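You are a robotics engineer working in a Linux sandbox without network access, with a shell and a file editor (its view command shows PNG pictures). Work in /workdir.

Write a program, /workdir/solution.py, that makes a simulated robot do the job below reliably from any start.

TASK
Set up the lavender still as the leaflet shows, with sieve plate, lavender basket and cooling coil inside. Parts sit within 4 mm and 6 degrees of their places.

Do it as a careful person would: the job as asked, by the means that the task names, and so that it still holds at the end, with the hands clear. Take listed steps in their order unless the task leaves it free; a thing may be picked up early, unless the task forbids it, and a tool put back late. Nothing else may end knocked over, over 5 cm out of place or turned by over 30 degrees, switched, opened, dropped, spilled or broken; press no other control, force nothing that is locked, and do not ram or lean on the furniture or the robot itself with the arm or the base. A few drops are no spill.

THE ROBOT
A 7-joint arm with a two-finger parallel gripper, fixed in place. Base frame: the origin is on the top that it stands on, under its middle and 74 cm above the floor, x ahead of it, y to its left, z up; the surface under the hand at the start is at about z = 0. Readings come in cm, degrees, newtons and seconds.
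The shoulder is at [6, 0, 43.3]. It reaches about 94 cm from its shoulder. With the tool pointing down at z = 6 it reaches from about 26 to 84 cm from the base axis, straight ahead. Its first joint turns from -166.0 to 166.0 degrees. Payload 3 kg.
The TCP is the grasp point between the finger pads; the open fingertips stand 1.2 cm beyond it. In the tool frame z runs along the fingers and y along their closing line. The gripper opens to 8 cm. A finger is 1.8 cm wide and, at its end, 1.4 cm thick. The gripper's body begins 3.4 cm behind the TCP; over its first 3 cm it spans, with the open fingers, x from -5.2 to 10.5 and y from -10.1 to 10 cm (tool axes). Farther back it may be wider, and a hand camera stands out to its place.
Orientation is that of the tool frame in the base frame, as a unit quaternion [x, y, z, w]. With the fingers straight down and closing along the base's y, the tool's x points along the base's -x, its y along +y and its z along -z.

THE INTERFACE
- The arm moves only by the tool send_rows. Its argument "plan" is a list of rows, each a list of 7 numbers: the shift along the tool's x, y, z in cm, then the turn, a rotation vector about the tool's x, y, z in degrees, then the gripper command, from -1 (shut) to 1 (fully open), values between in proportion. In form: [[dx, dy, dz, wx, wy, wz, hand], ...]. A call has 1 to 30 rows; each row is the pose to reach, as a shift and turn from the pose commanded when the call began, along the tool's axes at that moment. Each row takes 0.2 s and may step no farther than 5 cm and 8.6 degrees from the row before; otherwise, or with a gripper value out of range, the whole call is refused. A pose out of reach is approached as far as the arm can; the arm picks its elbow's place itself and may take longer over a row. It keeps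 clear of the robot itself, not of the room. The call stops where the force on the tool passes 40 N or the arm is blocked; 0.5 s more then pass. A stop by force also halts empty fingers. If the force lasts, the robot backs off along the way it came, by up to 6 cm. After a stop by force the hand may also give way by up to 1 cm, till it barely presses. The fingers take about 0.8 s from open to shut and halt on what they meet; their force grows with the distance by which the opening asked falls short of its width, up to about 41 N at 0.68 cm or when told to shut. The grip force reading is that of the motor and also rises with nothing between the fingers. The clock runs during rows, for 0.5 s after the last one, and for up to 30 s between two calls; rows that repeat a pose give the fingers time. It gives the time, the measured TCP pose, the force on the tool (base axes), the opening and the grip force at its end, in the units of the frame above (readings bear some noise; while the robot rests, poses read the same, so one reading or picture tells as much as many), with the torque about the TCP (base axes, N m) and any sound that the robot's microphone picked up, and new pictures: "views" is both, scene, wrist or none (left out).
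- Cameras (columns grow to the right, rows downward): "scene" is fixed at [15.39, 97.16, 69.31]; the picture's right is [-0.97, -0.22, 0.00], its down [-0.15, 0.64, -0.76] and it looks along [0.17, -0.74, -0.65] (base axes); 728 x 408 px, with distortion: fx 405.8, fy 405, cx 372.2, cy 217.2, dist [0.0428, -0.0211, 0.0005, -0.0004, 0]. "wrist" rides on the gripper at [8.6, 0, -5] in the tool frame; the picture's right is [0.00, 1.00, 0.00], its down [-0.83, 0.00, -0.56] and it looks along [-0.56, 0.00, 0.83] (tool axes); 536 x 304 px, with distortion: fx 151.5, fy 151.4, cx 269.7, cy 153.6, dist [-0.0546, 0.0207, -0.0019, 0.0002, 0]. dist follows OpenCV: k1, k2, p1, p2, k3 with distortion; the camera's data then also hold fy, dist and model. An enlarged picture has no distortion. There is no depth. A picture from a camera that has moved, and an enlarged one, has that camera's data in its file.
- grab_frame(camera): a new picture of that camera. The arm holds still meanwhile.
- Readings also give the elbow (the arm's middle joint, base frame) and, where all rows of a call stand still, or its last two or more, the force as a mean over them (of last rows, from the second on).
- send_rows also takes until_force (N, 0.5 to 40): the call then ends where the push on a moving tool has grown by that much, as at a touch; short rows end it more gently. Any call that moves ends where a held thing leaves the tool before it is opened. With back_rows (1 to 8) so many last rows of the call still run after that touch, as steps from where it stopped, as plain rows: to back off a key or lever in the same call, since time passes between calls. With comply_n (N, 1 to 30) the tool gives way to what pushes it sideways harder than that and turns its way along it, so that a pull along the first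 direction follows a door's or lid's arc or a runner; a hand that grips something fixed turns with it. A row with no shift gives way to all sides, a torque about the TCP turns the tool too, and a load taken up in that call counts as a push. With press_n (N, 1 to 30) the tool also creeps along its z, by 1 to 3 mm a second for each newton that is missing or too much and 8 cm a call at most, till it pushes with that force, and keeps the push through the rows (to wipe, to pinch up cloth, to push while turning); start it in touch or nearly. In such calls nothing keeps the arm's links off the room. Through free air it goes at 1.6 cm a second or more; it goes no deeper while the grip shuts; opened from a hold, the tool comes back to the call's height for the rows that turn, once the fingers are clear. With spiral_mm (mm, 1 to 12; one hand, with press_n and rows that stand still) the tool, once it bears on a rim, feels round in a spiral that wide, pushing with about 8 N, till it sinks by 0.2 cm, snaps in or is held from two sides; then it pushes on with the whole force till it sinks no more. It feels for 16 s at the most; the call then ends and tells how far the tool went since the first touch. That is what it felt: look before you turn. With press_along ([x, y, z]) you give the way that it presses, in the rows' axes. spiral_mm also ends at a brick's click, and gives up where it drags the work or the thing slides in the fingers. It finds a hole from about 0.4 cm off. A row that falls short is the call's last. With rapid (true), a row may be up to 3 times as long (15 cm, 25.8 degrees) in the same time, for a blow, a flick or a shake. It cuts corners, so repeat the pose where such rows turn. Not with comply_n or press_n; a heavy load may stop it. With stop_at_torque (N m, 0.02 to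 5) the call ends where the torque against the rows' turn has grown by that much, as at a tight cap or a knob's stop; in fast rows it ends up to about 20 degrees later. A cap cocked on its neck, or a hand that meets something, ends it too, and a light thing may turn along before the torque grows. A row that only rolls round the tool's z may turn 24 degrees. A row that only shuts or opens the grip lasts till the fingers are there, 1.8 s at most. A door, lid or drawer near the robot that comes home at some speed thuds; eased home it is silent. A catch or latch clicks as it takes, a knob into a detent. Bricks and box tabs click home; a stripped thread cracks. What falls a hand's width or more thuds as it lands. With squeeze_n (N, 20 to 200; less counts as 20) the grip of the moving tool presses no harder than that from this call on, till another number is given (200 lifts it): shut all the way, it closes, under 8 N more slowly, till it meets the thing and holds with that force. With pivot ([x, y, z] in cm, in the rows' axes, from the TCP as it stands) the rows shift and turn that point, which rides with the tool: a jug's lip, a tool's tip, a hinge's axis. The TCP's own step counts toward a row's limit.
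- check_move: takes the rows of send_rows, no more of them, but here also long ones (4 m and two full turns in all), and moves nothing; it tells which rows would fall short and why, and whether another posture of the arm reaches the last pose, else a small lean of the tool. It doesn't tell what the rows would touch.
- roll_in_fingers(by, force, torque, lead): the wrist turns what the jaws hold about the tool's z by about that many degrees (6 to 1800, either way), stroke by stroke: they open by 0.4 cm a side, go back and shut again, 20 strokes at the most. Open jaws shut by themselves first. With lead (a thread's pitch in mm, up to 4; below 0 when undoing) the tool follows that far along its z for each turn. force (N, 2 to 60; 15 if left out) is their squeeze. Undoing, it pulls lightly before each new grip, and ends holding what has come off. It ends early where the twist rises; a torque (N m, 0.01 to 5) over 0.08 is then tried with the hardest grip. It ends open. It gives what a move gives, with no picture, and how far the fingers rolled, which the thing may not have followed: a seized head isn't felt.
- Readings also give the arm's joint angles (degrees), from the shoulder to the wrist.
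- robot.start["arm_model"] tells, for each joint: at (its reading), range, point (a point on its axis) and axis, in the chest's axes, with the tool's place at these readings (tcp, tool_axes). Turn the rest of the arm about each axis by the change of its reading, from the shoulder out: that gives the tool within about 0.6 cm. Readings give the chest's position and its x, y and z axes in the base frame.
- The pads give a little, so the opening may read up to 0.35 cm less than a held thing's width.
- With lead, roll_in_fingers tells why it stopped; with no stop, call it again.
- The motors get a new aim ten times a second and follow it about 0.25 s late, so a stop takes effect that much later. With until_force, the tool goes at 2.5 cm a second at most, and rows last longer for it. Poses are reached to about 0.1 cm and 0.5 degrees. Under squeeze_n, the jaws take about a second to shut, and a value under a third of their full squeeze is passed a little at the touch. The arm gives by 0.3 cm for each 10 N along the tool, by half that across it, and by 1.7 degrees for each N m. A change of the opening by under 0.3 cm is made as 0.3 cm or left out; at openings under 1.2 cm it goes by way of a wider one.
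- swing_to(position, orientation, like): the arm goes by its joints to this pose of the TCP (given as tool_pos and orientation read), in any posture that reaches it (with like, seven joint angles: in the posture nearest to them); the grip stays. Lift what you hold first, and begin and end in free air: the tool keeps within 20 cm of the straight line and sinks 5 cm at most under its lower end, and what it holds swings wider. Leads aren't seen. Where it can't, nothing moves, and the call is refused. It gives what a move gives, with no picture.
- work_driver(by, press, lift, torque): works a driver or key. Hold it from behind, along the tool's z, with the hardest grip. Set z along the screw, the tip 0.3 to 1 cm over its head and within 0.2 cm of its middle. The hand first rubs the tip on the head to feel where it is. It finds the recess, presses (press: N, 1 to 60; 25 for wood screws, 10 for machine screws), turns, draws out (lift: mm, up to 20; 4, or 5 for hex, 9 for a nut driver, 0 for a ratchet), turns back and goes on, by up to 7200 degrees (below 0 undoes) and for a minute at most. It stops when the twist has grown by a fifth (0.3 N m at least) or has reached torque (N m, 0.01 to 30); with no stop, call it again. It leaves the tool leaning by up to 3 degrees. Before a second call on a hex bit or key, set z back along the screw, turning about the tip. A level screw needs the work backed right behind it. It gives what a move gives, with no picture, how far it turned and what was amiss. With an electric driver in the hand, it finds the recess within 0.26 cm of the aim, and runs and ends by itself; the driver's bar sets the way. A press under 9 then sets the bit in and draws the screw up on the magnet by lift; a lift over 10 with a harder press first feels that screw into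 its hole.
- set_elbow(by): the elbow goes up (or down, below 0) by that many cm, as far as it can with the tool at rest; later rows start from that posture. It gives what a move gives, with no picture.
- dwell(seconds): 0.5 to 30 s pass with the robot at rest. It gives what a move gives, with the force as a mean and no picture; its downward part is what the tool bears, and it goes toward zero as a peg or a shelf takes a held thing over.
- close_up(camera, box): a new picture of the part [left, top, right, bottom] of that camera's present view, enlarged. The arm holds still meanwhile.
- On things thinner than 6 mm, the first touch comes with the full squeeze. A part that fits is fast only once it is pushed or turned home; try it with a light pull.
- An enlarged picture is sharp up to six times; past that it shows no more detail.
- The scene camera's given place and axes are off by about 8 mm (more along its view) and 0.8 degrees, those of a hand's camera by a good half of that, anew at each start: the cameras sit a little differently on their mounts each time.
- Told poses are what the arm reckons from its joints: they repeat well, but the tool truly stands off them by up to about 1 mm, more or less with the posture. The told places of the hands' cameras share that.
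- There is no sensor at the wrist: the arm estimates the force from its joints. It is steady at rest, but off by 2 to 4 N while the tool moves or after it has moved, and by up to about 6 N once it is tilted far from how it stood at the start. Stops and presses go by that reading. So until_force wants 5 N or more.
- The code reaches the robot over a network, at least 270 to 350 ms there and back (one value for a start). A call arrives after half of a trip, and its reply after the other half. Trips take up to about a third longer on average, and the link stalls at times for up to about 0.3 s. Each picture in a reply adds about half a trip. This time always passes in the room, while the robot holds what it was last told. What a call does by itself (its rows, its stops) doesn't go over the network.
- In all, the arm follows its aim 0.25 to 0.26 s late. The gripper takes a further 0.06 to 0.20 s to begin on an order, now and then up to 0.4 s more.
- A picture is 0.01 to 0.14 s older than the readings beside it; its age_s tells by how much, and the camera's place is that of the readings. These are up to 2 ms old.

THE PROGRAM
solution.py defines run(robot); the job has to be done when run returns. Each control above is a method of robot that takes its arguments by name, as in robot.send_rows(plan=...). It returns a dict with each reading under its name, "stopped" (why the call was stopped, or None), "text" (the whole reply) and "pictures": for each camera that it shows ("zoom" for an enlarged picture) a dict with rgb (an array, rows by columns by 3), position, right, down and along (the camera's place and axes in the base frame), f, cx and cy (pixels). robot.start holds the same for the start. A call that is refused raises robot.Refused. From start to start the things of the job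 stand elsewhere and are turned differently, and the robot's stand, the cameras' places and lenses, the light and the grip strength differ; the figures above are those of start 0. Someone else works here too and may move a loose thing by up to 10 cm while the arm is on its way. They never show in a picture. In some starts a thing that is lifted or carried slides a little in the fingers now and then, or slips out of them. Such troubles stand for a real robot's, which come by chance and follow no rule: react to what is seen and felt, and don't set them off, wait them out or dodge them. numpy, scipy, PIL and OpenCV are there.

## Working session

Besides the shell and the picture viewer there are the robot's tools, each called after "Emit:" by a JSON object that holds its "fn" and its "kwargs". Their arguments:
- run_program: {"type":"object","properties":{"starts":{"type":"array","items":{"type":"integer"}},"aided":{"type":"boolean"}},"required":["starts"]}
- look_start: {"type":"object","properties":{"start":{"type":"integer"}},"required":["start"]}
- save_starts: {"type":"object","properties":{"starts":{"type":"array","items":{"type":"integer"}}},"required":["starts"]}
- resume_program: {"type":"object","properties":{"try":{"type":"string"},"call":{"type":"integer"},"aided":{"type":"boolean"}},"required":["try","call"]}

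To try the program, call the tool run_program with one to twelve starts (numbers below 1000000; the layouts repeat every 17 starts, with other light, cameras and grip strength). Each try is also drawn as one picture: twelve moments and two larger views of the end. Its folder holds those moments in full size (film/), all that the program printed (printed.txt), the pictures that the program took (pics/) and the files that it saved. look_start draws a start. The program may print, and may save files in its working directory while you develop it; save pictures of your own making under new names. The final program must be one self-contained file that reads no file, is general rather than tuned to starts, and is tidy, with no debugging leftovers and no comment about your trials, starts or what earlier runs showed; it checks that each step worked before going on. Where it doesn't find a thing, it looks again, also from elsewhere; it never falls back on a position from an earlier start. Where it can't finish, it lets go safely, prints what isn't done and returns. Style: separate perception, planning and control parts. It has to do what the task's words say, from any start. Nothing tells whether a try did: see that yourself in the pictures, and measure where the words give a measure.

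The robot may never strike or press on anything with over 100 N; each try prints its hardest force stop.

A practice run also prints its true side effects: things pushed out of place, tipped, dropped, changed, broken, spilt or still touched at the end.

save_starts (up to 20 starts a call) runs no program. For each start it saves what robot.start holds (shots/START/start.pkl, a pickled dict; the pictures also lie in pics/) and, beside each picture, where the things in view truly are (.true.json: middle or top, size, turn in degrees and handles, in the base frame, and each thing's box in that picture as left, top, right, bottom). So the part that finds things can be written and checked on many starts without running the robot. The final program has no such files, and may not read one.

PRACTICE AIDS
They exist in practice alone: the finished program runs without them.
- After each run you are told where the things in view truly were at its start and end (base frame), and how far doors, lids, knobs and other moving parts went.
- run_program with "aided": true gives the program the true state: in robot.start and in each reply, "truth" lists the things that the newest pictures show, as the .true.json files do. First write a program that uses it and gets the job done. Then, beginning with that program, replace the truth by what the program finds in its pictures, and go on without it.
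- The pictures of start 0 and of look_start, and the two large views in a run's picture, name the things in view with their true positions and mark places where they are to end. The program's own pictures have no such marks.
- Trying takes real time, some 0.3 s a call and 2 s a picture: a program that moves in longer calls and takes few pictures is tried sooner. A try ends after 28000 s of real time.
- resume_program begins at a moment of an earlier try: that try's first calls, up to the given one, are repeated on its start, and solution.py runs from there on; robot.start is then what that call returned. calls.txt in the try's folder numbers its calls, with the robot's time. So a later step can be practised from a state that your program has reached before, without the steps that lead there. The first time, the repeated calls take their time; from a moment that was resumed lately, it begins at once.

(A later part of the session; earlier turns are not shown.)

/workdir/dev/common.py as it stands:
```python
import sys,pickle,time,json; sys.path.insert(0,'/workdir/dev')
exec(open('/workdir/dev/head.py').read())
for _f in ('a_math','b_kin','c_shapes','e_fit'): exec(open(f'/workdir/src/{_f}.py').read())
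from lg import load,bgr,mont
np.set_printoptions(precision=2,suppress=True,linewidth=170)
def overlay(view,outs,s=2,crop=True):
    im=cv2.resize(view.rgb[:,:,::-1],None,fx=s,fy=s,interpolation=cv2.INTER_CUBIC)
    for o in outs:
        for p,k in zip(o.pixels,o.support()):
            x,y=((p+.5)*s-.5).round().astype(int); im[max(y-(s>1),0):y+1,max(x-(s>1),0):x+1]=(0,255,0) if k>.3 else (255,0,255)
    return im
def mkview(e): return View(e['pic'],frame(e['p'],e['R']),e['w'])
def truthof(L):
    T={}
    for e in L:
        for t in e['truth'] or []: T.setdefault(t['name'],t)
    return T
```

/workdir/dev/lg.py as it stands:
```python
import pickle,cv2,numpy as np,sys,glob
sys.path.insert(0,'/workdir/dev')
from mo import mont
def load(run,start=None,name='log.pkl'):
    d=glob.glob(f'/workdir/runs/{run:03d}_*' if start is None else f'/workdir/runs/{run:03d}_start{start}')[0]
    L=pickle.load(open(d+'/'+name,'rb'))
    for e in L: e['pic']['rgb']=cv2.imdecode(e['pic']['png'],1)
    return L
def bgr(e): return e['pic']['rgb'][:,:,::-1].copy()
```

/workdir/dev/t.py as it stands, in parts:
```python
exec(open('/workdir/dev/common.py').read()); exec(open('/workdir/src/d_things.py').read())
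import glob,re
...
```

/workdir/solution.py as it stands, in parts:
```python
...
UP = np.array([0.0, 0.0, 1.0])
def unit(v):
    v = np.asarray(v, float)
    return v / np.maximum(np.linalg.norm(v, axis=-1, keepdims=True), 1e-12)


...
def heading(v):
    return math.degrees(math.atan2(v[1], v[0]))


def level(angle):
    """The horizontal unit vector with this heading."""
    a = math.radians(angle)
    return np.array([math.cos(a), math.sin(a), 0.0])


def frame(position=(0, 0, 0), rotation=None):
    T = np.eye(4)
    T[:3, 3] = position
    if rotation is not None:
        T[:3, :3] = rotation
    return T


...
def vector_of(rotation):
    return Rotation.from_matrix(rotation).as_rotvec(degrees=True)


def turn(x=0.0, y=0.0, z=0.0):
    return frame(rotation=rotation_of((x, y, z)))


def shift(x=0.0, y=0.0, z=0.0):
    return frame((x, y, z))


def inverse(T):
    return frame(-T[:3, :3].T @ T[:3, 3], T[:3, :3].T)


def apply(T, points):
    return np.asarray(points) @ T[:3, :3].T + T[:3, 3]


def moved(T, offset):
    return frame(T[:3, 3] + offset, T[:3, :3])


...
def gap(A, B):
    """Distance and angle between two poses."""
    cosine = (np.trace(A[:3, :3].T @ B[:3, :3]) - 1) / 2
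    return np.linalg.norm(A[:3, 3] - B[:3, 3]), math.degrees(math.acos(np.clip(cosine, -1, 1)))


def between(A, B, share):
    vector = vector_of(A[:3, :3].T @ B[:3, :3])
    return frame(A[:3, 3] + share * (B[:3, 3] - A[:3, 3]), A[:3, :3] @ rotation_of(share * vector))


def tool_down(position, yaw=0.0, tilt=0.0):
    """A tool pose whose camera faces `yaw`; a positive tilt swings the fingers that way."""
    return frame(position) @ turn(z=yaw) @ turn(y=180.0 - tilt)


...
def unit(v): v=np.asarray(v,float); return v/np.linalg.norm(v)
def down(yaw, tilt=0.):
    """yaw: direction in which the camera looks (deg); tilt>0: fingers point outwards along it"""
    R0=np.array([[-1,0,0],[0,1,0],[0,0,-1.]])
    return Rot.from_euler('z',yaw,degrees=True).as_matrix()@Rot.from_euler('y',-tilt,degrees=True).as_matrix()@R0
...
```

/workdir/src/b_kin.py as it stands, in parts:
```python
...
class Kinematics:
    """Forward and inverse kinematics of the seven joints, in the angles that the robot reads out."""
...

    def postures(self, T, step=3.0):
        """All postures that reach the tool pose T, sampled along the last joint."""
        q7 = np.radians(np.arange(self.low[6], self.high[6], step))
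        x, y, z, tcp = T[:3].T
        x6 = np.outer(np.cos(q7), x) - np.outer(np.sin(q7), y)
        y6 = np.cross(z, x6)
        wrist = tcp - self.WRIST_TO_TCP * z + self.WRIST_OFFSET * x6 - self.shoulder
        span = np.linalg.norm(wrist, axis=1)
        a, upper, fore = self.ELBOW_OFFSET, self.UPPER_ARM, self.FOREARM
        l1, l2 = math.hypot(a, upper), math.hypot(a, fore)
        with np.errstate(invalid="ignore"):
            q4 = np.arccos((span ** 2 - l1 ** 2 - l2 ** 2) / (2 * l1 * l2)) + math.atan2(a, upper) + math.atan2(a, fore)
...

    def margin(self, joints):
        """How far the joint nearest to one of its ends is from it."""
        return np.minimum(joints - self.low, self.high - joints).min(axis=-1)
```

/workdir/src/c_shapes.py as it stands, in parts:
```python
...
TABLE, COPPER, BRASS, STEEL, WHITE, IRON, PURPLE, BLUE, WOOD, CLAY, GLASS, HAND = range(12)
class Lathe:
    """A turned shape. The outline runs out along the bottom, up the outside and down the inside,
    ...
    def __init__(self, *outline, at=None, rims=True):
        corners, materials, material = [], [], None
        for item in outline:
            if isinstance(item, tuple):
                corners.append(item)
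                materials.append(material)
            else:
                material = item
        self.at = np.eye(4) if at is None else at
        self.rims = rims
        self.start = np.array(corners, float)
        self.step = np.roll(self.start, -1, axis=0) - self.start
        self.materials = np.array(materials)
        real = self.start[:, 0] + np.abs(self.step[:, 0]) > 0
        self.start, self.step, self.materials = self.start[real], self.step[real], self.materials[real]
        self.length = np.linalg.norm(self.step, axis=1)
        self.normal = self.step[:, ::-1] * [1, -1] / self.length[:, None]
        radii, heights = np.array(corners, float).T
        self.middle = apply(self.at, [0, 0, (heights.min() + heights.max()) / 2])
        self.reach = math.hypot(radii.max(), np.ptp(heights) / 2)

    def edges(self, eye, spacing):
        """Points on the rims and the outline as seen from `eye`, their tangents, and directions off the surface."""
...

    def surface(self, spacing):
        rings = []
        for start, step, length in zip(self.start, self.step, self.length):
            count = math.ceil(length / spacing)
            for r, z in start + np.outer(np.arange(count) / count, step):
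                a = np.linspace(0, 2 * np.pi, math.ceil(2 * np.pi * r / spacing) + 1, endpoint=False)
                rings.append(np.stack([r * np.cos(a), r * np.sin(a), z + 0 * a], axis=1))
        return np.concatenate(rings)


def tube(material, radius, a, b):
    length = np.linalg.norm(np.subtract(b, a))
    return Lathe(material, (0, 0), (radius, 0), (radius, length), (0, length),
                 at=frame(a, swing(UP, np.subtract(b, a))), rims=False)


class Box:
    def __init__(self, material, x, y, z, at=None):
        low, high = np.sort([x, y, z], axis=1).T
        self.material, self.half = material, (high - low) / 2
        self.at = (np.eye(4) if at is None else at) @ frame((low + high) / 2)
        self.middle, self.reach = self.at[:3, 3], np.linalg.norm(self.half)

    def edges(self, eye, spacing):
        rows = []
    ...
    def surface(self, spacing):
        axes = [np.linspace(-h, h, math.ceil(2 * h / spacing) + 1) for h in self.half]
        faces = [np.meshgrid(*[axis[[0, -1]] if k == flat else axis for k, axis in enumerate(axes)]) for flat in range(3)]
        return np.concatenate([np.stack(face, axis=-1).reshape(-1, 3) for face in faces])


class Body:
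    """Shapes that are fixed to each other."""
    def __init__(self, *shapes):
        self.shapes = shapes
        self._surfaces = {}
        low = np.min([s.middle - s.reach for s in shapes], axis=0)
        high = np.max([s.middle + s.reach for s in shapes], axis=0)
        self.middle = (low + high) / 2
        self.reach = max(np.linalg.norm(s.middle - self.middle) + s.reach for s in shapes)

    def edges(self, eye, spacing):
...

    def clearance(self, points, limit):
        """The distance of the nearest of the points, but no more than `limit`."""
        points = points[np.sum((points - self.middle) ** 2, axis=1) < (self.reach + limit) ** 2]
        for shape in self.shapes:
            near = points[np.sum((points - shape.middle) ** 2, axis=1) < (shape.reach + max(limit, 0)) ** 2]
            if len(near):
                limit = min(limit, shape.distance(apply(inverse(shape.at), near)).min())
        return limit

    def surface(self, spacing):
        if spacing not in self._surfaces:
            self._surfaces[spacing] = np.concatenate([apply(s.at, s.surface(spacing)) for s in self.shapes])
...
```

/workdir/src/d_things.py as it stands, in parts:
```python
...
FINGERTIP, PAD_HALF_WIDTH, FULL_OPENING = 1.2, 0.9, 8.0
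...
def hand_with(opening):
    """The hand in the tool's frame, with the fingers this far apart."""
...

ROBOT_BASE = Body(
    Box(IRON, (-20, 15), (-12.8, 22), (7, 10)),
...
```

```bash
cd /workdir
python3 - <<'E'
s=open('src/d_things.py').read()
s=s[:s.index('ROBOT_BASE')]
s+='''PLINTH = Body(Box(IRON, (-20, 15), (-12.8, 22), (7, 10)), tube(IRON, 12.0, (0, 0, 0), (0, 0, 7)),
              tube(IRON, 3.5, (-16, 17.5, 10), (-16, 17.5, 100)), tube(HAND, 8.0, (5, 0, 10), (5, 0, 46)))


class Hold:
    """A stretch of a part, from `low` to `high` along the z of `at`, that the pads can squeeze along its y."""

    def __init__(self, width, low, high, at=None, cost=0.0):
        self.width, self.low, self.high, self.cost = width, low, high, cost
        self.at = np.eye(4) if at is None else at


class Kind:
    """A kind of thing. `period` is the turn after which it looks the same (0: round); `bulk` is the room it takes.

    A part goes `depth` deep into its `seat`, a pose in the frame of the thing that it stands `on`.
    `weight` is its centre of mass, `rests` are the tilts in which it can lie on the table."""

    def __init__(self, name, body, period=0, bulk=None, on=None, seat=None, depth=0.0, holds=(), weight=0.0, rests=()):
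        self.name, self.body, self.period, self.bulk = name, body, period, bulk or body
        self.on, self.seat, self.depth, self.holds, self.rests = on, seat, depth, holds, rests
        self.weight = np.array([0.0, 0.0, weight]) if np.isscalar(weight) else np.array(weight, float)

    @functools.cached_property
    def points(self):
        return self.bulk.surface(0.6 if self.on else 0.9 if self.bulk.reach < 25 else 2.5)


BOILER_X, COOLER_X, BOARD_TOP, POST_ANGLES = -7.0, 9.0, 2.1, (90, 210, 330)
NECK_SPAN = COOLER_X - BOILER_X


def station(x, spread, shoulder, bore):
    """Three posts with pins round a brass ring."""
    z = BOARD_TOP
    posts = [Lathe(IRON, (0, z), (0.45, z), (0.45, shoulder), (0.23, shoulder), (0.23, shoulder + 1.2),
                   (0.12, shoulder + 1.45), (0, shoulder + 1.45), at=frame(level(a) * spread + [x, 0, 0]))
             for a in POST_ANGLES]
    return [Lathe(BRASS, (bore, z), (bore + 0.3, z), (bore + 0.3, z + 0.8), (bore, z + 0.8), at=shift(x)), *posts]


def ring_kind(name, inner, outer, spread, seat):
    lugs = [Lathe(IRON, (0.4, 0), (0.75, 0), (0.75, 1), (0.25, 1), (0.25, 0.2), at=frame(level(a) * spread))
            for a in POST_ANGLES]
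    body = Body(Lathe(IRON, (inner, 0), (outer, 0), (outer, 1), (inner + 0.2, 1), (inner, 0.8)), *lugs)
    holds = [Hold(outer - inner, 0, 1, turn(z=aside) @ shift(y=-(inner + outer) / 2) @ turn(z=flip), abs(aside) / 100)
             for aside in (0, -14, 14, -28, 28) for flip in (0, 180)]
    return Kind(name, body, 120, on="stand", seat=seat, depth=1.45, holds=holds, weight=0.5)


def swan_neck_body():
    bends = [(0, 0, 7.4), (5.05, 0, 7.85), (11.05, 0, 7.05), (15.5, 0, 5.6), (NECK_SPAN, 0, 3.8), (NECK_SPAN, 0, 1.8)]
    return Body(
        Lathe(BRASS, (0, 3.8), (0.42, 3.8), (0.55, 3.95), (0.55, 5.2), (1, 5.2), (1, 5.55), COPPER, (0.88, 5.55),
              BRASS, (0.88, 8.6), (0.88, 10.1), (0.52, 10.1), (0.35, 9.9), (0.35, 8), (0, 8)),
        Lathe(BRASS, (0, 0), (0.42, 0), (0.55, 0.15), (0.55, 1.4), (1, 1.4), (1, 1.8), (0, 1.8), at=shift(NECK_SPAN)),
        *[tube(COPPER, 0.64, a, b) for a, b in zip(bends, bends[1:])])


STAND = Kind("stand", Body(Box(WOOD, (-17, 17), (-8.5, 8.5), (0, BOARD_TOP)),
                           *station(BOILER_X, 5.8, 8.0, 2.7), *station(COOLER_X, 4.6, 12.0, 2.4)), 360)

# The parts, in the order of the leaflet.
PARTS = (
    Kind("spirit burner",
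         Body(Lathe(BRASS, (0, 0), (2.3, 0), (2.5, 0.2), (2.5, 2.2), STEEL, (0.6, 3), (0.6, 3.8), WHITE, (0.3, 3.8),
                    (0.3, 4.4), (0.2, 4.5), (0, 4.5))),
         on="stand", seat=shift(BOILER_X, 0, BOARD_TOP), depth=0.8, weight=1.4, rests=(90, 130),
         holds=[Hold(5.0, 0.4, 2.2), Hold(1.2, 3.0, 3.8)]),
    ring_kind("large ring", 4.0, 5.2, 5.8, shift(BOILER_X, 0, 8.0)),
    Kind("boiler",
         Body(Lathe(COPPER, (0, 0), (3.55, 0), (3.9, 0.45), (3.9, 0.8), (4.68, 0.8), (4.68, 1.2), (5, 2.2), (5, 3.4),
                    (4.3, 4.8), (2.9, 5.8), BRASS, (2.9, 6.2), (2.9, 7.8), (2.68, 7.8), COPPER, (2.6, 7.68), (2.6, 6.2),
                    (2, 6.2), (2, 5.8), (3, 4), (3, 0.5), (0, 0.5))),
         on="large ring", seat=shift(z=0.2), depth=0.8, weight=3.3, rests=(90, 115, 180),
         holds=[Hold(5.8, 5.8, 7.8)]),
    Kind("sieve plate",
         Body(Lathe(STEEL, (0, 0), (2.5, 0), (2.5, 0.18), (0.6, 0.18), (0.6, 2.3), (0.5, 2.4), (0, 2.4))),
         on="boiler", seat=shift(z=6.2), depth=1.6, weight=0.5, rests=(132,), holds=[Hold(1.2, 0.2, 2.4)]),
    Kind("short column",
         Body(Lathe(BRASS, (2.3, 0), (2.4, 0), (2.53, 0.15), (2.53, 1), (2.88, 1), COPPER, (2.87, 1.9), (2.85, 7.5),
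                    (2.64, 7.5), (2.56, 7.35), (2.56, 1.95), (1.9, 1.95), (1.9, 1.6), (2.3, 1.6))),
         on="boiler", seat=shift(z=6.8), depth=1.0, weight=3.5, rests=(90, 180), holds=[Hold(5.7, 2.0, 7.5)]),
    Kind("lavender basket",
         Body(Lathe(PURPLE, (0, 0), (2.22, 0), STEEL, (2.22, 3.85), (2.35, 3.85), (2.35, 4), PURPLE, (2.24, 4),
                    STEEL, (0.6, 4), (0.6, 7), (0.5, 7.1), (0, 7.1))),
         on="short column", seat=shift(z=1.95), depth=5.55, weight=2.4, rests=(90,),
         holds=[Hold(1.2, 4.0, 7.1), Hold(4.6, 0.2, 4.0, cost=3)]),
    Kind("onion dome",
         Body(Lathe(BRASS, (2.25, 0), (2.36, 0), (2.48, 0.15), (2.48, 1), (2.85, 1), COPPER, (2.85, 1.3), (3.4, 1.9),
                    (3.57, 2.65), (3.4, 3.5), (2.72, 4.3), BRASS, (1.09, 5.2), (1.09, 7), (0.82, 7), COPPER,
                    (0.63, 6.78), (0.63, 4.5), (2.25, 3))),
         on="short column", seat=shift(z=6.5), depth=1.0, weight=2.9, rests=(65, 123),
         holds=[Hold(2.15, 5.2, 7.0), Hold(7.1, 1.9, 3.5, cost=4)]),
    Kind("blue flask",
         Body(Lathe(BLUE, (0, 0), (2, 0), (2.2, 0.2), (2.2, 2.2), (1.15, 3.6), (1.15, 5.2), (0.9, 5.2), (0.8, 5.05),
                    (0.8, 3.4), (0, 3.4))),
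         on="stand", seat=shift(COOLER_X, 0, BOARD_TOP), depth=0.8, weight=1.9, rests=(90, 109, 180),
         holds=[Hold(2.3, 3.6, 5.2), Hold(4.4, 0.2, 2.2, cost=3)]),
    Kind("funnel",
         Body(Lathe(WHITE, (0.39, 0), (0.63, 0), (0.75, 0.12), (0.75, 1.4), (1.2, 1.4), (2, 2.6), (2, 3.6), (1.68, 3.6),
                    (1.68, 2.65), (0.39, 1.6))),
         on="blue flask", seat=shift(z=3.8), depth=1.4, weight=2.2, rests=(62, 90, 180),
         holds=[Hold(4.0, 2.6, 3.6), Hold(1.5, 0.1, 1.4, cost=3)]),
    ring_kind("small ring", 2.55, 4.0, 4.6, shift(COOLER_X, 0, 12.0)),
    Kind("tall cooler",
         Body(Lathe(COPPER, (0.42, 0), (2.25, 0), (2.45, 0.25), (2.45, 0.8), (2.86, 0.8), BRASS, (2.86, 2.72),
                    COPPER, (2.86, 2.88), BRASS, (2.86, 7.85), COPPER, (2.86, 8), (2.86, 10), (2.66, 10), (2.57, 9.85),
                    (2.57, 1.3), (1.33, 1.2), (0.42, 0.6))),
         on="small ring", seat=shift(z=0.2), depth=0.8, weight=4.3, rests=(90, 180), holds=[Hold(5.72, 1.0, 10.0)]),
    Kind("cooling coil",
         Body(Lathe(COPPER, (0, 0), (0.25, 0), (0.35, 0.1), BRASS, (0.35, 2.1), (1.17, 2.6), (1.17, 2.95), (0, 2.95)),
              tube(COPPER, 1.9, (0, 0, 3.6), (0, 0, 9.7)),
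              Lathe(BRASS, (0, 11), (2.5, 11), (2.5, 11.3), (1.09, 11.3), (1.09, 14), (0.82, 14), (0.63, 13.78),
                    (0.63, 12), (0, 12))),
         on="tall cooler", seat=shift(z=-1.5), depth=11.5, weight=8.0, rests=(86,), holds=[Hold(2.15, 11.4, 14.0)]),
    Kind("swan neck", swan_neck_body(), 360, on="onion dome", seat=shift(z=1.8), depth=1.4, weight=(6.9, 0, 6.2),
         holds=[Hold(1.28, -0.9, 0.9, shift(7.0, 0, 7.6) @ turn(z=flip)) for flip in (0, 180)]),
    Kind("thermometer",
         Body(Lathe(STEEL, (0, 0), (0.18, 0), (0.3, 0.1), (0.3, 1.5), (1.67, 1.5), (1.67, 2.7), WHITE, (1.62, 2.8),
                    (0, 2.8))),
         on="swan neck", seat=shift(z=8.6), depth=1.5, weight=2.1, rests=(45, 90, 180), holds=[Hold(3.33, 1.5, 2.8)]),
)

# What else stands on the table. The wall is behind the leaflet.
PARTS_BOARD = Kind("parts board", Body(Box(WOOD, (-2.5, 18.5), (-9.5, 2.5), (0, 2)),
                                       Box(WOOD, (-2, 2), (-2, 2), (2, 5.8))), 360)
NECK_ON_BOARD = shift(z=0.6)
SHEET = Box(WHITE, (-21.1, 21.1), (0, 0.2), (0, 30.3), at=shift(0, -9.6, 0.2) @ turn(x=-29.5))
LEAFLET = Kind("leaflet", Body(SHEET), 360, bulk=Body(SHEET, Box(WHITE, (-21.1, 21.1), (-5, 9.7), (0, 8))))
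WALL = Kind("wall", Body(Box(TABLE, (-30, 110), (9.5, 9.6), (0, 70))), 360)
PLANT = Kind("lavender plant",
             Body(Lathe(CLAY, (0, 0), (4, 0), (5.3, 8), (5.45, 10.3), (4.9, 10.3), IRON, (4.3, 8.2), (0, 8.2))),
             bulk=Body(Lathe(CLAY, (0, 0), (4, 0), (5.6, 10), (9.5, 17), (9.5, 32.5), (0, 32.5))))
PHIAL = Kind("oil phial", Body(Lathe(GLASS, (0, 0), (1.7, 0), WHITE, (1.7, 1.3), GLASS, (1.7, 4.3), (1.7, 4.8),
                                     (0.9, 6.3), IRON, (0.9, 6.55), (0.9, 8), (0, 8))))


class Thing:
    """A thing of some kind; its pose is None while it is unknown."""

    def __init__(self, kind, pose=None):
        self.kind, self.name, self.pose, self.seated = kind, kind.name, pose, False
'''
open('src/d_things.py','w').write(s)

s=open('src/c_shapes.py').read()
a=s.index("    def clearance(self"); b=s.index("    def surface(self, spacing):\n        if spacing")
s=s[:a]+'''    def clearance(self, points, limit):
        """The distance of the nearest of the points, but no more than `limit`."""
        low, high = self.bounds
        points = points[np.all((points > low - limit) & (points < high + limit), axis=1)]
        for shape in self.shapes if len(points) else ():
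            near = points[np.sum((points - shape.middle) ** 2, axis=1) < (shape.reach + max(limit, 0)) ** 2]
            if len(near):
                limit = min(limit, shape.distance((near - shape.at[:3, 3]) @ shape.at[:3, :3]).min())
        return limit

'''+s[b:]
s=s.replace('''        low = np.min([s.middle - s.reach for s in shapes], axis=0)
        high = np.max([s.middle + s.reach for s in shapes], axis=0)
        self.middle = (low + high) / 2
        self.reach = max(np.linalg.norm(s.middle - self.middle) + s.reach for s in shapes)
''','''        self.corners = np.concatenate([apply(s.at, s.corners) for s in shapes])
        self.bounds = self.corners.min(axis=0), self.corners.max(axis=0)
        self.middle = (self.bounds[0] + self.bounds[1]) / 2
        self.reach = np.linalg.norm(self.corners - self.middle, axis=1).max()
''')
s=s.replace('''        self.reach = math.hypot(radii.max(), np.ptp(heights) / 2)
''','''        self.reach = math.hypot(radii.max(), np.ptp(heights) / 2)
        self.corners = np.concatenate([np.outer(radii, level(a)) + np.outer(heights, UP) for a in range(0, 360, 15)])
''')
s=s.replace('''        self.middle, self.reach = self.at[:3, 3], np.linalg.norm(self.half)
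''','''        self.middle, self.reach = self.at[:3, 3], np.linalg.norm(self.half)
        self.corners = self.half * list(itertools.product((-1, 1), repeat=3))
''')
open('src/c_shapes.py','w').write(s)

s=open('src/b_kin.py').read()
s=s.replace('''    def postures(self, T, step=3.0):
        """All postures that reach the tool pose T, sampled along the last joint."""
        q7 = np.radians(np.arange(self.low[6], self.high[6], step))
''','''    def postures(self, T, last=None):
        """The postures that reach the tool pose T, at these angles of the last joint or all along its range."""
        q7 = np.radians(np.arange(self.low[6], self.high[6], 2.0) if last is None else last)
''')
s=s.replace('''    def margin(self''','''    def best(self, T, cost):
        """The posture at T for which `cost(postures)` is least, or None."""
        found = self.postures(T)
        if not len(found):
            return None
        seeds = found[np.argsort(cost(found))[:3], 6]
        upright = found[np.argmin(np.abs(found[:, 1])), 6]
        found = self.postures(T, np.add.outer([*seeds, upright], np.linspace(-2, 2, 21)).ravel())
        return found[np.argmin(cost(found))]

    def strain(self, joints):
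        """A cost for twisted postures and for joints near their ends."""
        slack = np.minimum(joints - self.low, self.high - joints)
        tight = np.maximum(1 - slack / (25, 20, 25, 12, 25, 20, 20), 0)
        return 6 * np.sum(tight ** 2, axis=-1) + (joints[..., 2] / 45) ** 2 + (joints[..., 4] / 110) ** 2

    def margin(self''')
open('src/b_kin.py','w').write(s)
E
cat > dev/head.py <<'E'
import functools
import itertools
import math
from collections import namedtuple

import cv2
import numpy as np
from scipy.spatial import cKDTree
from scipy.spatial.transform import Rotation

E
cat > src/h_plan.py <<'E'
# ======================================================================
# Planning: free space, grasps, ways in and out, and paths
# ======================================================================

TRAVEL_MARGIN = 2.0
LEAST_ROOM = 0.12
RELEASE_GAP = 0.5

Grasp = namedtuple("Grasp", "cost tool width")  # the tool's pose in the part's frame
Visit = namedtuple("Visit", "cost route joints opening")  # tool poses from the spot outward; the posture at the last


class Space:
    """The things on the table as a cloud of points, with the room that the robot has among them."""

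    PLINTH_POINTS = PLINTH.surface(1.2)
    PLINTH_TREE = cKDTree(PLINTH_POINTS)
    # Balls that cover the arm: the joint whose frame holds the ball, its place in that frame, its radius.
    BALLS = ((2, (4, 0, -12), 7.0), (3, (0, 0, 0), 8.5), (3, (-8, 0, 9), 7.0), (3, (-8, 0, 18), 7.0),
             (4, (0, 4, -11), 7.0), (4, (0, -4, -11), 7.0), (5, (0, 5, 0), 6.5), (5, (0, -5, 0), 6.5),
             (6, (0, 0, -4), 5.5), (6, (0, 0, 1), 5.5))

    def __init__(self, kinematics, things):
        self.kinematics = kinematics
        self.clouds = [apply(t.pose, t.kind.points) for t in things if t.pose is not None]
        self.lows = np.array([c.min(axis=0) for c in self.clouds]).reshape(-1, 3)
        self.highs = np.array([c.max(axis=0) for c in self.clouds]).reshape(-1, 3)
        self.tree = cKDTree(np.concatenate(self.clouds + [self.PLINTH_POINTS]))

    def hand_room(self, tool, opening, limit=TRAVEL_MARGIN):
        hand, back = hand_with(round(opening, 1)), inverse(tool)
        corners = apply(tool, hand.corners)
        low, high = corners.min(axis=0) - limit - 3, corners.max(axis=0) + limit + 3
        room = min(limit, np.min(corners[:, 2] + np.where(hand.corners[:, 2] > -1, 0.9, -0.3)))
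        if corners[:, 2].min() < 0.08:
            return 0.0
        for k in np.flatnonzero(np.all((self.lows < high) & (self.highs > low), axis=1)):
            room = hand.clearance(apply(back, self.clouds[k]), room)
            if room < 0:
                return room
        near = self.PLINTH_POINTS[np.all((self.PLINTH_POINTS > low) & (self.PLINTH_POINTS < high), axis=1)]
        return hand_with(FULL_OPENING).clearance(apply(back, near), room + 0.6) - 0.6

    def load_room(self, tool, load, limit=TRAVEL_MARGIN):
        """The room round the points of a held part, which are given in the tool's frame."""
        points = apply(tool, load)
        return min(limit, points[:, 2].min(), self.tree.query(points, distance_upper_bound=limit)[0].min())

    def arm_room(self, joints, limit=TRAVEL_MARGIN):
        frames = self.kinematics.frames(joints)
        centres = np.stack([frames[..., k, :3, :3] @ at + frames[..., k, :3, 3] for k, at, _ in self.BALLS], axis=-2)
        reach = np.minimum(self.tree.query(centres, distance_upper_bound=10 + limit)[0], centres[..., 2])
        return np.minimum((reach - [radius for _, _, radius in self.BALLS]).min(axis=-1), limit)

    def room(self, tool, opening, load, limit=TRAVEL_MARGIN):
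        room = self.hand_room(tool, opening, limit)
        return room if load is None or room <= 0 else self.load_room(tool, load, room)


@functools.lru_cache(maxsize=None)
def grasps_of(kind):
    """The ways to hold a part, the handiest first."""
    found = []
    tilts = [0] + [sign * t for t in (8, 15, 22, 30, 40, 50, 60, 75, 90, 110, 130, 150) for sign in (-1, 1)] + [180]
    for hold, tilt in itertools.product(kind.holds, tilts):
        upward = math.copysign(1, math.cos(math.radians(tilt)) + 1e-6)
        rise = FINGERTIP * abs(math.cos(math.radians(tilt))) + PAD_HALF_WIDTH * abs(math.sin(math.radians(tilt)))
        length = hold.high - hold.low
        for tips in np.arange(-0.72, length - 0.6, 0.45 if length < 4 else 0.9):
            overlap = min(length, tips + 2 * PAD_HALF_WIDTH) - max(tips, 0)
            height = (hold.low if upward > 0 else hold.high) + upward * (tips + rise)
            tool = hold.at @ tool_down((0, 0, height), 0, tilt)
            own = apply(inverse(tool), kind.points)
            if overlap > 0.6 and hand_with(round(hold.width + 0.8, 1)).clearance(own, 0.5) > 0.1:
                above = np.clip((tool[2, 3] - kind.weight[2]) / 2, -1, 1)
                cost = hold.cost + min(abs(tilt), 90) / 30 + 1.5 * (1.6 - min(overlap, 1.6)) + 0.5 * (1 - above)
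                found.append(Grasp(cost, tool, hold.width))
    return sorted(found, key=lambda grasp: grasp.cost)


def spins(kind, pose):
    """All the poses in which the part looks as it does in this one."""
    return [pose @ turn(z=a) for a in range(0, 360, kind.period or 10)]


def load_of(kind, grasp):
    """Points on the part, in the tool's frame."""
    return apply(inverse(grasp.tool), kind.bulk.surface(1.0))


class Planner:
    """Plans for one part among the other things, from the posture that the arm has now."""

    def __init__(self, kinematics, things, joints, failed=()):
        self.kinematics, self.joints, self.failed = kinematics, np.asarray(joints), failed
        self.space = Space(kinematics, things)

    def distance(self, joints):
        """A cost for the way from the present posture."""
        return np.abs((joints - self.joints) / (400, 300, 300, 300, 300, 300, 300)).sum(axis=-1)

    def visit(self, kind, poses, grasp, depth, gaps, bound=np.inf):
        """The best way for the hand to come to the part, or to leave it, at one of these poses."""
        ranked = []
        for pose, gap_ in itertools.product(poses, gaps):
            tool, opening = pose @ grasp.tool, min(grasp.width + gap_, FULL_OPENING)
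            if tool[2, 2] > 0.3 or any(np.all(np.less(gap(tool, other), (3, 15))) for other in self.failed):
                continue
            cost = gaps.index(gap_) + self.crowding(self.space.hand_room(tool, opening, 1.2))
            if cost < bound:
                joints = self.kinematics.best(tool, lambda q: self.kinematics.strain(q) + self.distance(q))
                if joints is not None:
                    ranked.append((cost + self.kinematics.strain(joints) + self.distance(joints), cost, pose, opening))
        best = None
        for least, cost, pose, opening in sorted(ranked, key=lambda entry: entry[0]):
            if least >= bound:
                break
            for extra, route in self.routes(kind, pose, grasp, depth, opening):
                strain, joints = self.postures_along(route)
                if cost + extra + strain < bound:
                    bound = cost + extra + strain
                    best = Visit(bound, route, joints, opening)
                if extra < 0.1 and cost + strain < least + 0.5:
                    break
        return best

    @staticmethod
    def crowding(room):
        return 3.0 * (1.2 - room) ** 2 if room >= LEAST_ROOM else np.inf

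    def routes(self, kind, pose, grasp, depth, opening):
        """Ways out to free air: straight up for the depth of the seat, then on upward or at a slant."""
        tool, load = pose @ grasp.tool, load_of(kind, grasp)
        own, hand = apply(pose, kind.points), hand_with(round(opening, 1))
        outward = level(heading(tool[:3, 3] - self.kinematics.shoulder))
        for extra, way in ((0.0, UP), (0.3, unit(UP + 0.5 * outward)), (0.6, unit(UP + 1.5 * outward)),
                           (0.5, unit(0.3 * UP - tool[:3, 2]))):
            first = depth + 3.0 if extra else depth + 1.0
            offsets = [UP * h for h in np.linspace(0, first, int(first) + 1)[1:]]
            offsets += [UP * first + way * s for s in np.arange(1.0, 16.0)]
            tightest, at_start = 1.2, None
            for offset in offsets:
                there = moved(tool, offset)
                room = self.space.hand_room(there, opening, TRAVEL_MARGIN + 0.3)
                beside = hand.clearance(apply(inverse(there), own), TRAVEL_MARGIN + 0.3)
                carried = self.space.load_room(there, load, TRAVEL_MARGIN + 0.3) if offset[2] > depth + 0.9 else None
                at_start = carried if at_start is None else at_start
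                tightest = min(tightest, room)
                if room < LEAST_ROOM or beside < 0.05 or (carried is not None and carried < min(0.7, at_start - 0.2)):
                    break
                if offset[2] > max(first, 5.0) and min(room, beside, carried) > TRAVEL_MARGIN + 0.2:
                    yield extra + self.crowding(tightest) / 3, [tool, moved(tool, UP * first), there]
                    break

    def postures_along(self, route):
        """The cost of the arm's postures along a route, and its posture at the outer end."""
        kinematics = self.kinematics
        inner, outer = kinematics.postures(route[0]), kinematics.postures(route[-1])
        if not len(outer):
            return np.inf, None
        change = np.abs(inner[:, None] - outer).max(axis=2)
        hard = kinematics.strain(inner)[:, None] + np.maximum(change - 30, 0) / 10
        blocked = self.space.arm_room(inner) < 1.0
        ahead = np.where(blocked[:, None], np.inf, hard).min(axis=0)

        def cost(joints):
            nearest = np.abs(joints[:, None, 3:] - outer[:, 3:]).max(axis=2) + 0.1 * np.abs(joints[:, None, 2] - outer[:, 2])
            own = kinematics.strain(joints) + np.where(self.space.arm_room(joints) < TRAVEL_MARGIN, np.inf, 0)
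            return np.maximum(own, ahead[nearest.argmin(axis=1)]) + 0.2 * own + self.distance(joints)

        joints = kinematics.best(route[-1], cost)
        return cost(joints[None])[0], joints

    def path(self, goal, opening, load=None):
        """Postures through which the arm can swing to the posture `goal`, or None."""
        ends = [self.escapes(self.joints, opening, load), self.escapes(goal, opening, load)]
        pairs = sorted(itertools.product(*ends), key=lambda pair: pair[0][0] + pair[1][0])
        for (_, first, first_free), (_, last, last_free) in pairs:
            if first_free() and last_free() and self.free(first, last, opening, load):
                stops = [self.joints, first, last, goal]
                return [b for a, b in zip(stops, stops[1:]) if a is not b]
        return None

    def escapes(self, joints, opening, load):
        """The posture itself and others above it: (cost, posture, test of the way between them)."""
        tool = self.kinematics.tool(joints)
        outward = level(heading(tool[:3, 3] - self.kinematics.shoulder))
        found = [(0.0, joints, lambda: True)]
        for rise, out in itertools.product((0, 5, 10, 16, 23, 32, 42), (0, -9, 9, -20, 18)):
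            if (rise or out) and tool[2, 3] + rise < 62:
                other = self.kinematics.best(moved(tool, rise * UP + out * outward), lambda q: (
                    self.kinematics.strain(q) + np.sum(((q - joints) / 40) ** 2, axis=-1)))
                if other is not None and self.kinematics.margin(other) > 3:
                    test = functools.partial(self.free, joints, other, opening, load)
                    found.append((rise + abs(out) / 2 + np.abs(other - joints).max() / 20, other,
                                  functools.lru_cache(None)(test)))
        return found

    def free(self, first, last, opening, load):
        """Whether the joints can go straight from one posture to the other; less room will do near tight ends."""
        count = int(np.sum(np.abs(last - first) * (0.6, 0.6, 0.3, 0.5, 0.25, 0.25, 0.12)) / 1.2) + 2
        joints = np.linspace(first, last, count)
        tools = self.kinematics.tool(joints)
        here = self.space.room(self.kinematics.tool(self.joints), opening, load)
        gone = np.linalg.norm(tools[:, :3, 3] - self.kinematics.tool(self.joints)[:3, 3], axis=1)
        needed = np.minimum(TRAVEL_MARGIN, max(here, 0.3) - 0.2 + gone / 8) - 0.01
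        if np.any(self.space.arm_room(joints) < needed - 1.0) or np.any(tools[:, 2, 2] > 0.4):
            return False
        order = sorted(range(count), key=lambda k: (k % 8 > 0, k % 2))
        return all(self.space.room(tools[k], opening, load) >= needed[k] for k in order)
E
cat > src/i_arm.py <<'E'
# ======================================================================
# Control: the arm and the gripper
# ======================================================================

class Trouble(Exception):
    """A step did not go as planned."""


class Slipped(Trouble):
    """The held part has left the fingers."""


class Arm:
    """Moves the robot and keeps its latest readings."""

    ROW_TIME, MOST_ROWS = 0.2, 30
    HOP = np.array([45, 40, 45, 45, 60, 45, 100])

    def __init__(self, robot):
        self.robot, self.kinematics = robot, Kinematics(robot.start)
        self.asked, self.held_width = FULL_OPENING, None
        self.read(robot.start)

    def read(self, reply):
        self.tool = frame(reply["tool_pos"], Rotation.from_quat(reply["orientation"]).as_matrix())
        self.joints, self.opening = np.array(reply["joint angles"], float), float(reply["gripper_width"])
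        self.force = np.array(reply["force"], float)
        if self.held_width is not None and self.opening < self.held_width - min(0.6 * self.held_width, 1.2):
            self.held_width = None
            raise Slipped("the part has left the fingers")
        return reply["stopped"]

    def rows_to(self, target, count):
        """Rows that lead straight from the measured pose to the target."""
        steps = [between(np.eye(4), inverse(self.tool) @ target, (k + 1) / count) for k in range(count)]
        return [[*map(float, T[:3, 3]), *map(float, vector_of(T[:3, :3])), self.asked / 4 - 1] for T in steps]

    def slide(self, target, speed=2.5, touch=12.0):
        """Move in a straight line, in cm a second, till the push grows by `touch`. Tells whether the way was free."""
        while True:
            distance, angle = gap(self.tool, target)
            count = max(1, math.ceil(max(distance / speed, angle / (5 * speed)) / self.ROW_TIME))
            guard = {} if touch is None else {"until_force": touch}
            if self.read(self.robot.send_rows(plan=self.rows_to(target, count)[:self.MOST_ROWS], views="none", **guard)):
                return False
            left, askew = gap(self.tool, target)
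            if count <= self.MOST_ROWS:
                return left < 0.6 and askew < 2.5
            if left + askew / 5 > distance + angle / 5 - speed:
                return False

    def settle(self, target, tolerance=0.04):
        """Trim away what is left of a small error."""
        for _ in range(3):
            distance, angle = gap(self.tool, target)
            if distance < tolerance and angle < 0.35 or not self.slide(target, touch=None if distance < 0.3 else 12.0):
                break

    def can_slide(self, *poses):
        """Ask the robot whether it would get through these poses."""
        return "every row is in reach" in self.robot.check_move(plan=[self.rows_to(T, 1)[0] for T in poses])["text"]

    def swing(self, joints, halvings=2):
        """Go straight in the joints, in hops that the robot takes as they are."""
        hops = math.ceil(np.max(np.abs(joints - self.joints) / self.HOP) - 1e-6)
        for posture in np.linspace(self.joints, joints, max(hops, 1) + 1)[1:]:
            self.hop(posture, halvings)

    def hop(self, joints, halvings):
        tool = self.kinematics.tool(joints)
        try:
            reply = self.robot.swing_to(position=tool[:3, 3].tolist(), like=joints.tolist(),
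                                        orientation=Rotation.from_matrix(tool[:3, :3]).as_quat().tolist())
        except self.robot.Refused as refusal:
            if not halvings:
                raise Trouble(f"a swing was refused: {refusal}") from None
            self.hop((self.joints + joints) / 2, halvings - 1)
            self.hop(joints, halvings - 1)
            return
        stopped = self.read(reply)
        if stopped:
            raise Trouble(f"a swing was stopped: {stopped}")

    def fingers(self, opening, **options):
        self.asked = float(opening)
        self.read(self.robot.send_rows(plan=[[0.0] * 6 + [self.asked / 4 - 1]], views="none", **options))

    def open(self, opening):
        self.held_width = None
        if abs(opening - self.asked) > 0.05:
            self.fingers(opening)

    def grip(self, width, squeeze):
        """Shut the fingers; tells whether they hold something of about this width."""
        self.fingers(0.0, squeeze_n=squeeze)
        if abs(self.opening - width) < 0.45:
            self.held_width = self.opening
        return self.held_width is not None
E
cat > dev/e7.py <<'E'
import pickle
LOG=[]
def shot(robot,arm,tag,box):
    r=robot.close_up(camera='wrist',box=box); q=dict(r['pictures']['zoom']); q['png']=cv2.imencode('.png',q.pop('rgb'))[1]
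    LOG.append(dict(tag=tag,cam='zoom',pic=q,p=arm.tool[:3,3].copy(),R=arm.tool[:3,:3].copy(),q=arm.joints,w=arm.opening,truth=r.get('truth')))
def run(robot):
    arm=Arm(robot); K=arm.kinematics
    arm.slide(moved(arm.tool,UP*(42-arm.tool[2,3])),15,None)
    az=list(range(-105,96,40))
    if arm.tool[1,3]>0: az=az[::-1]
    for a in az:
        arm.swing(K.best(tool_down(np.array([6,0,42])+level(a)*45,a,-18),K.strain))
        shot(robot,arm,'inner',[134,0,402,152]); shot(robot,arm,'outer',[134,90,402,242])
    pickle.dump(LOG,open('log.pkl','wb'))
E
cat dev/head.py src/[a-d]_*.py src/i_arm.py dev/e7.py > solution.py; sed -i "s/('a_math','b_kin','c_shapes','e_fit')/sorted(f[:-3] for f in os.listdir('\/workdir\/src'))/; s/^import sys,pickle/import os,sys,pickle/" dev/common.py; python3 -c "
exec(open('dev/common.py').read())
for k in PARTS: t=time.time(); g=grasps_of(k); print(k.name,len(k.points),len(g),'%.2f'%(time.time()-t),g[0].tool[:3,3],g[0].cost)"
```

```text
spirit burner 306 147 0.09 [0.   0.   1.78] 0.405
large ring 628 567 0.42 [ 0.   -4.6   0.93] 1.2925000000000002
boiler 1571 63 0.11 [0.   0.   7.18] 0.0
sieve plate 216 77 0.06 [0.   0.   2.03] 0.16250000000000064
short column 999 89 0.13 [0.   0.   6.08] 0.0
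lavender basket 405 269 0.21 [0.   0.   5.38] 0.0
onion dome 822 109 0.14 [0.   0.   6.58] 0.0
blue flask 335 161 0.09 [0.   0.   4.53] 0.1050000000000001
funnel 267 95 0.07 [0.   0.   3.53] 1.0675000000000001
small ring 523 430 0.38 [ 0.   -3.27  0.93] 1.2925000000000002
tall cooler 1304 107 0.22 [0.   0.   6.88] 0.0
cooling coil 675 97 0.09 [ 0.    0.   12.78] 0.0
swan neck 650 117 0.12 [7.   0.   8.08] 0.030000000000000027
thermometer 161 104 0.03 [0.   0.   2.43] 0.8675000000000005
```

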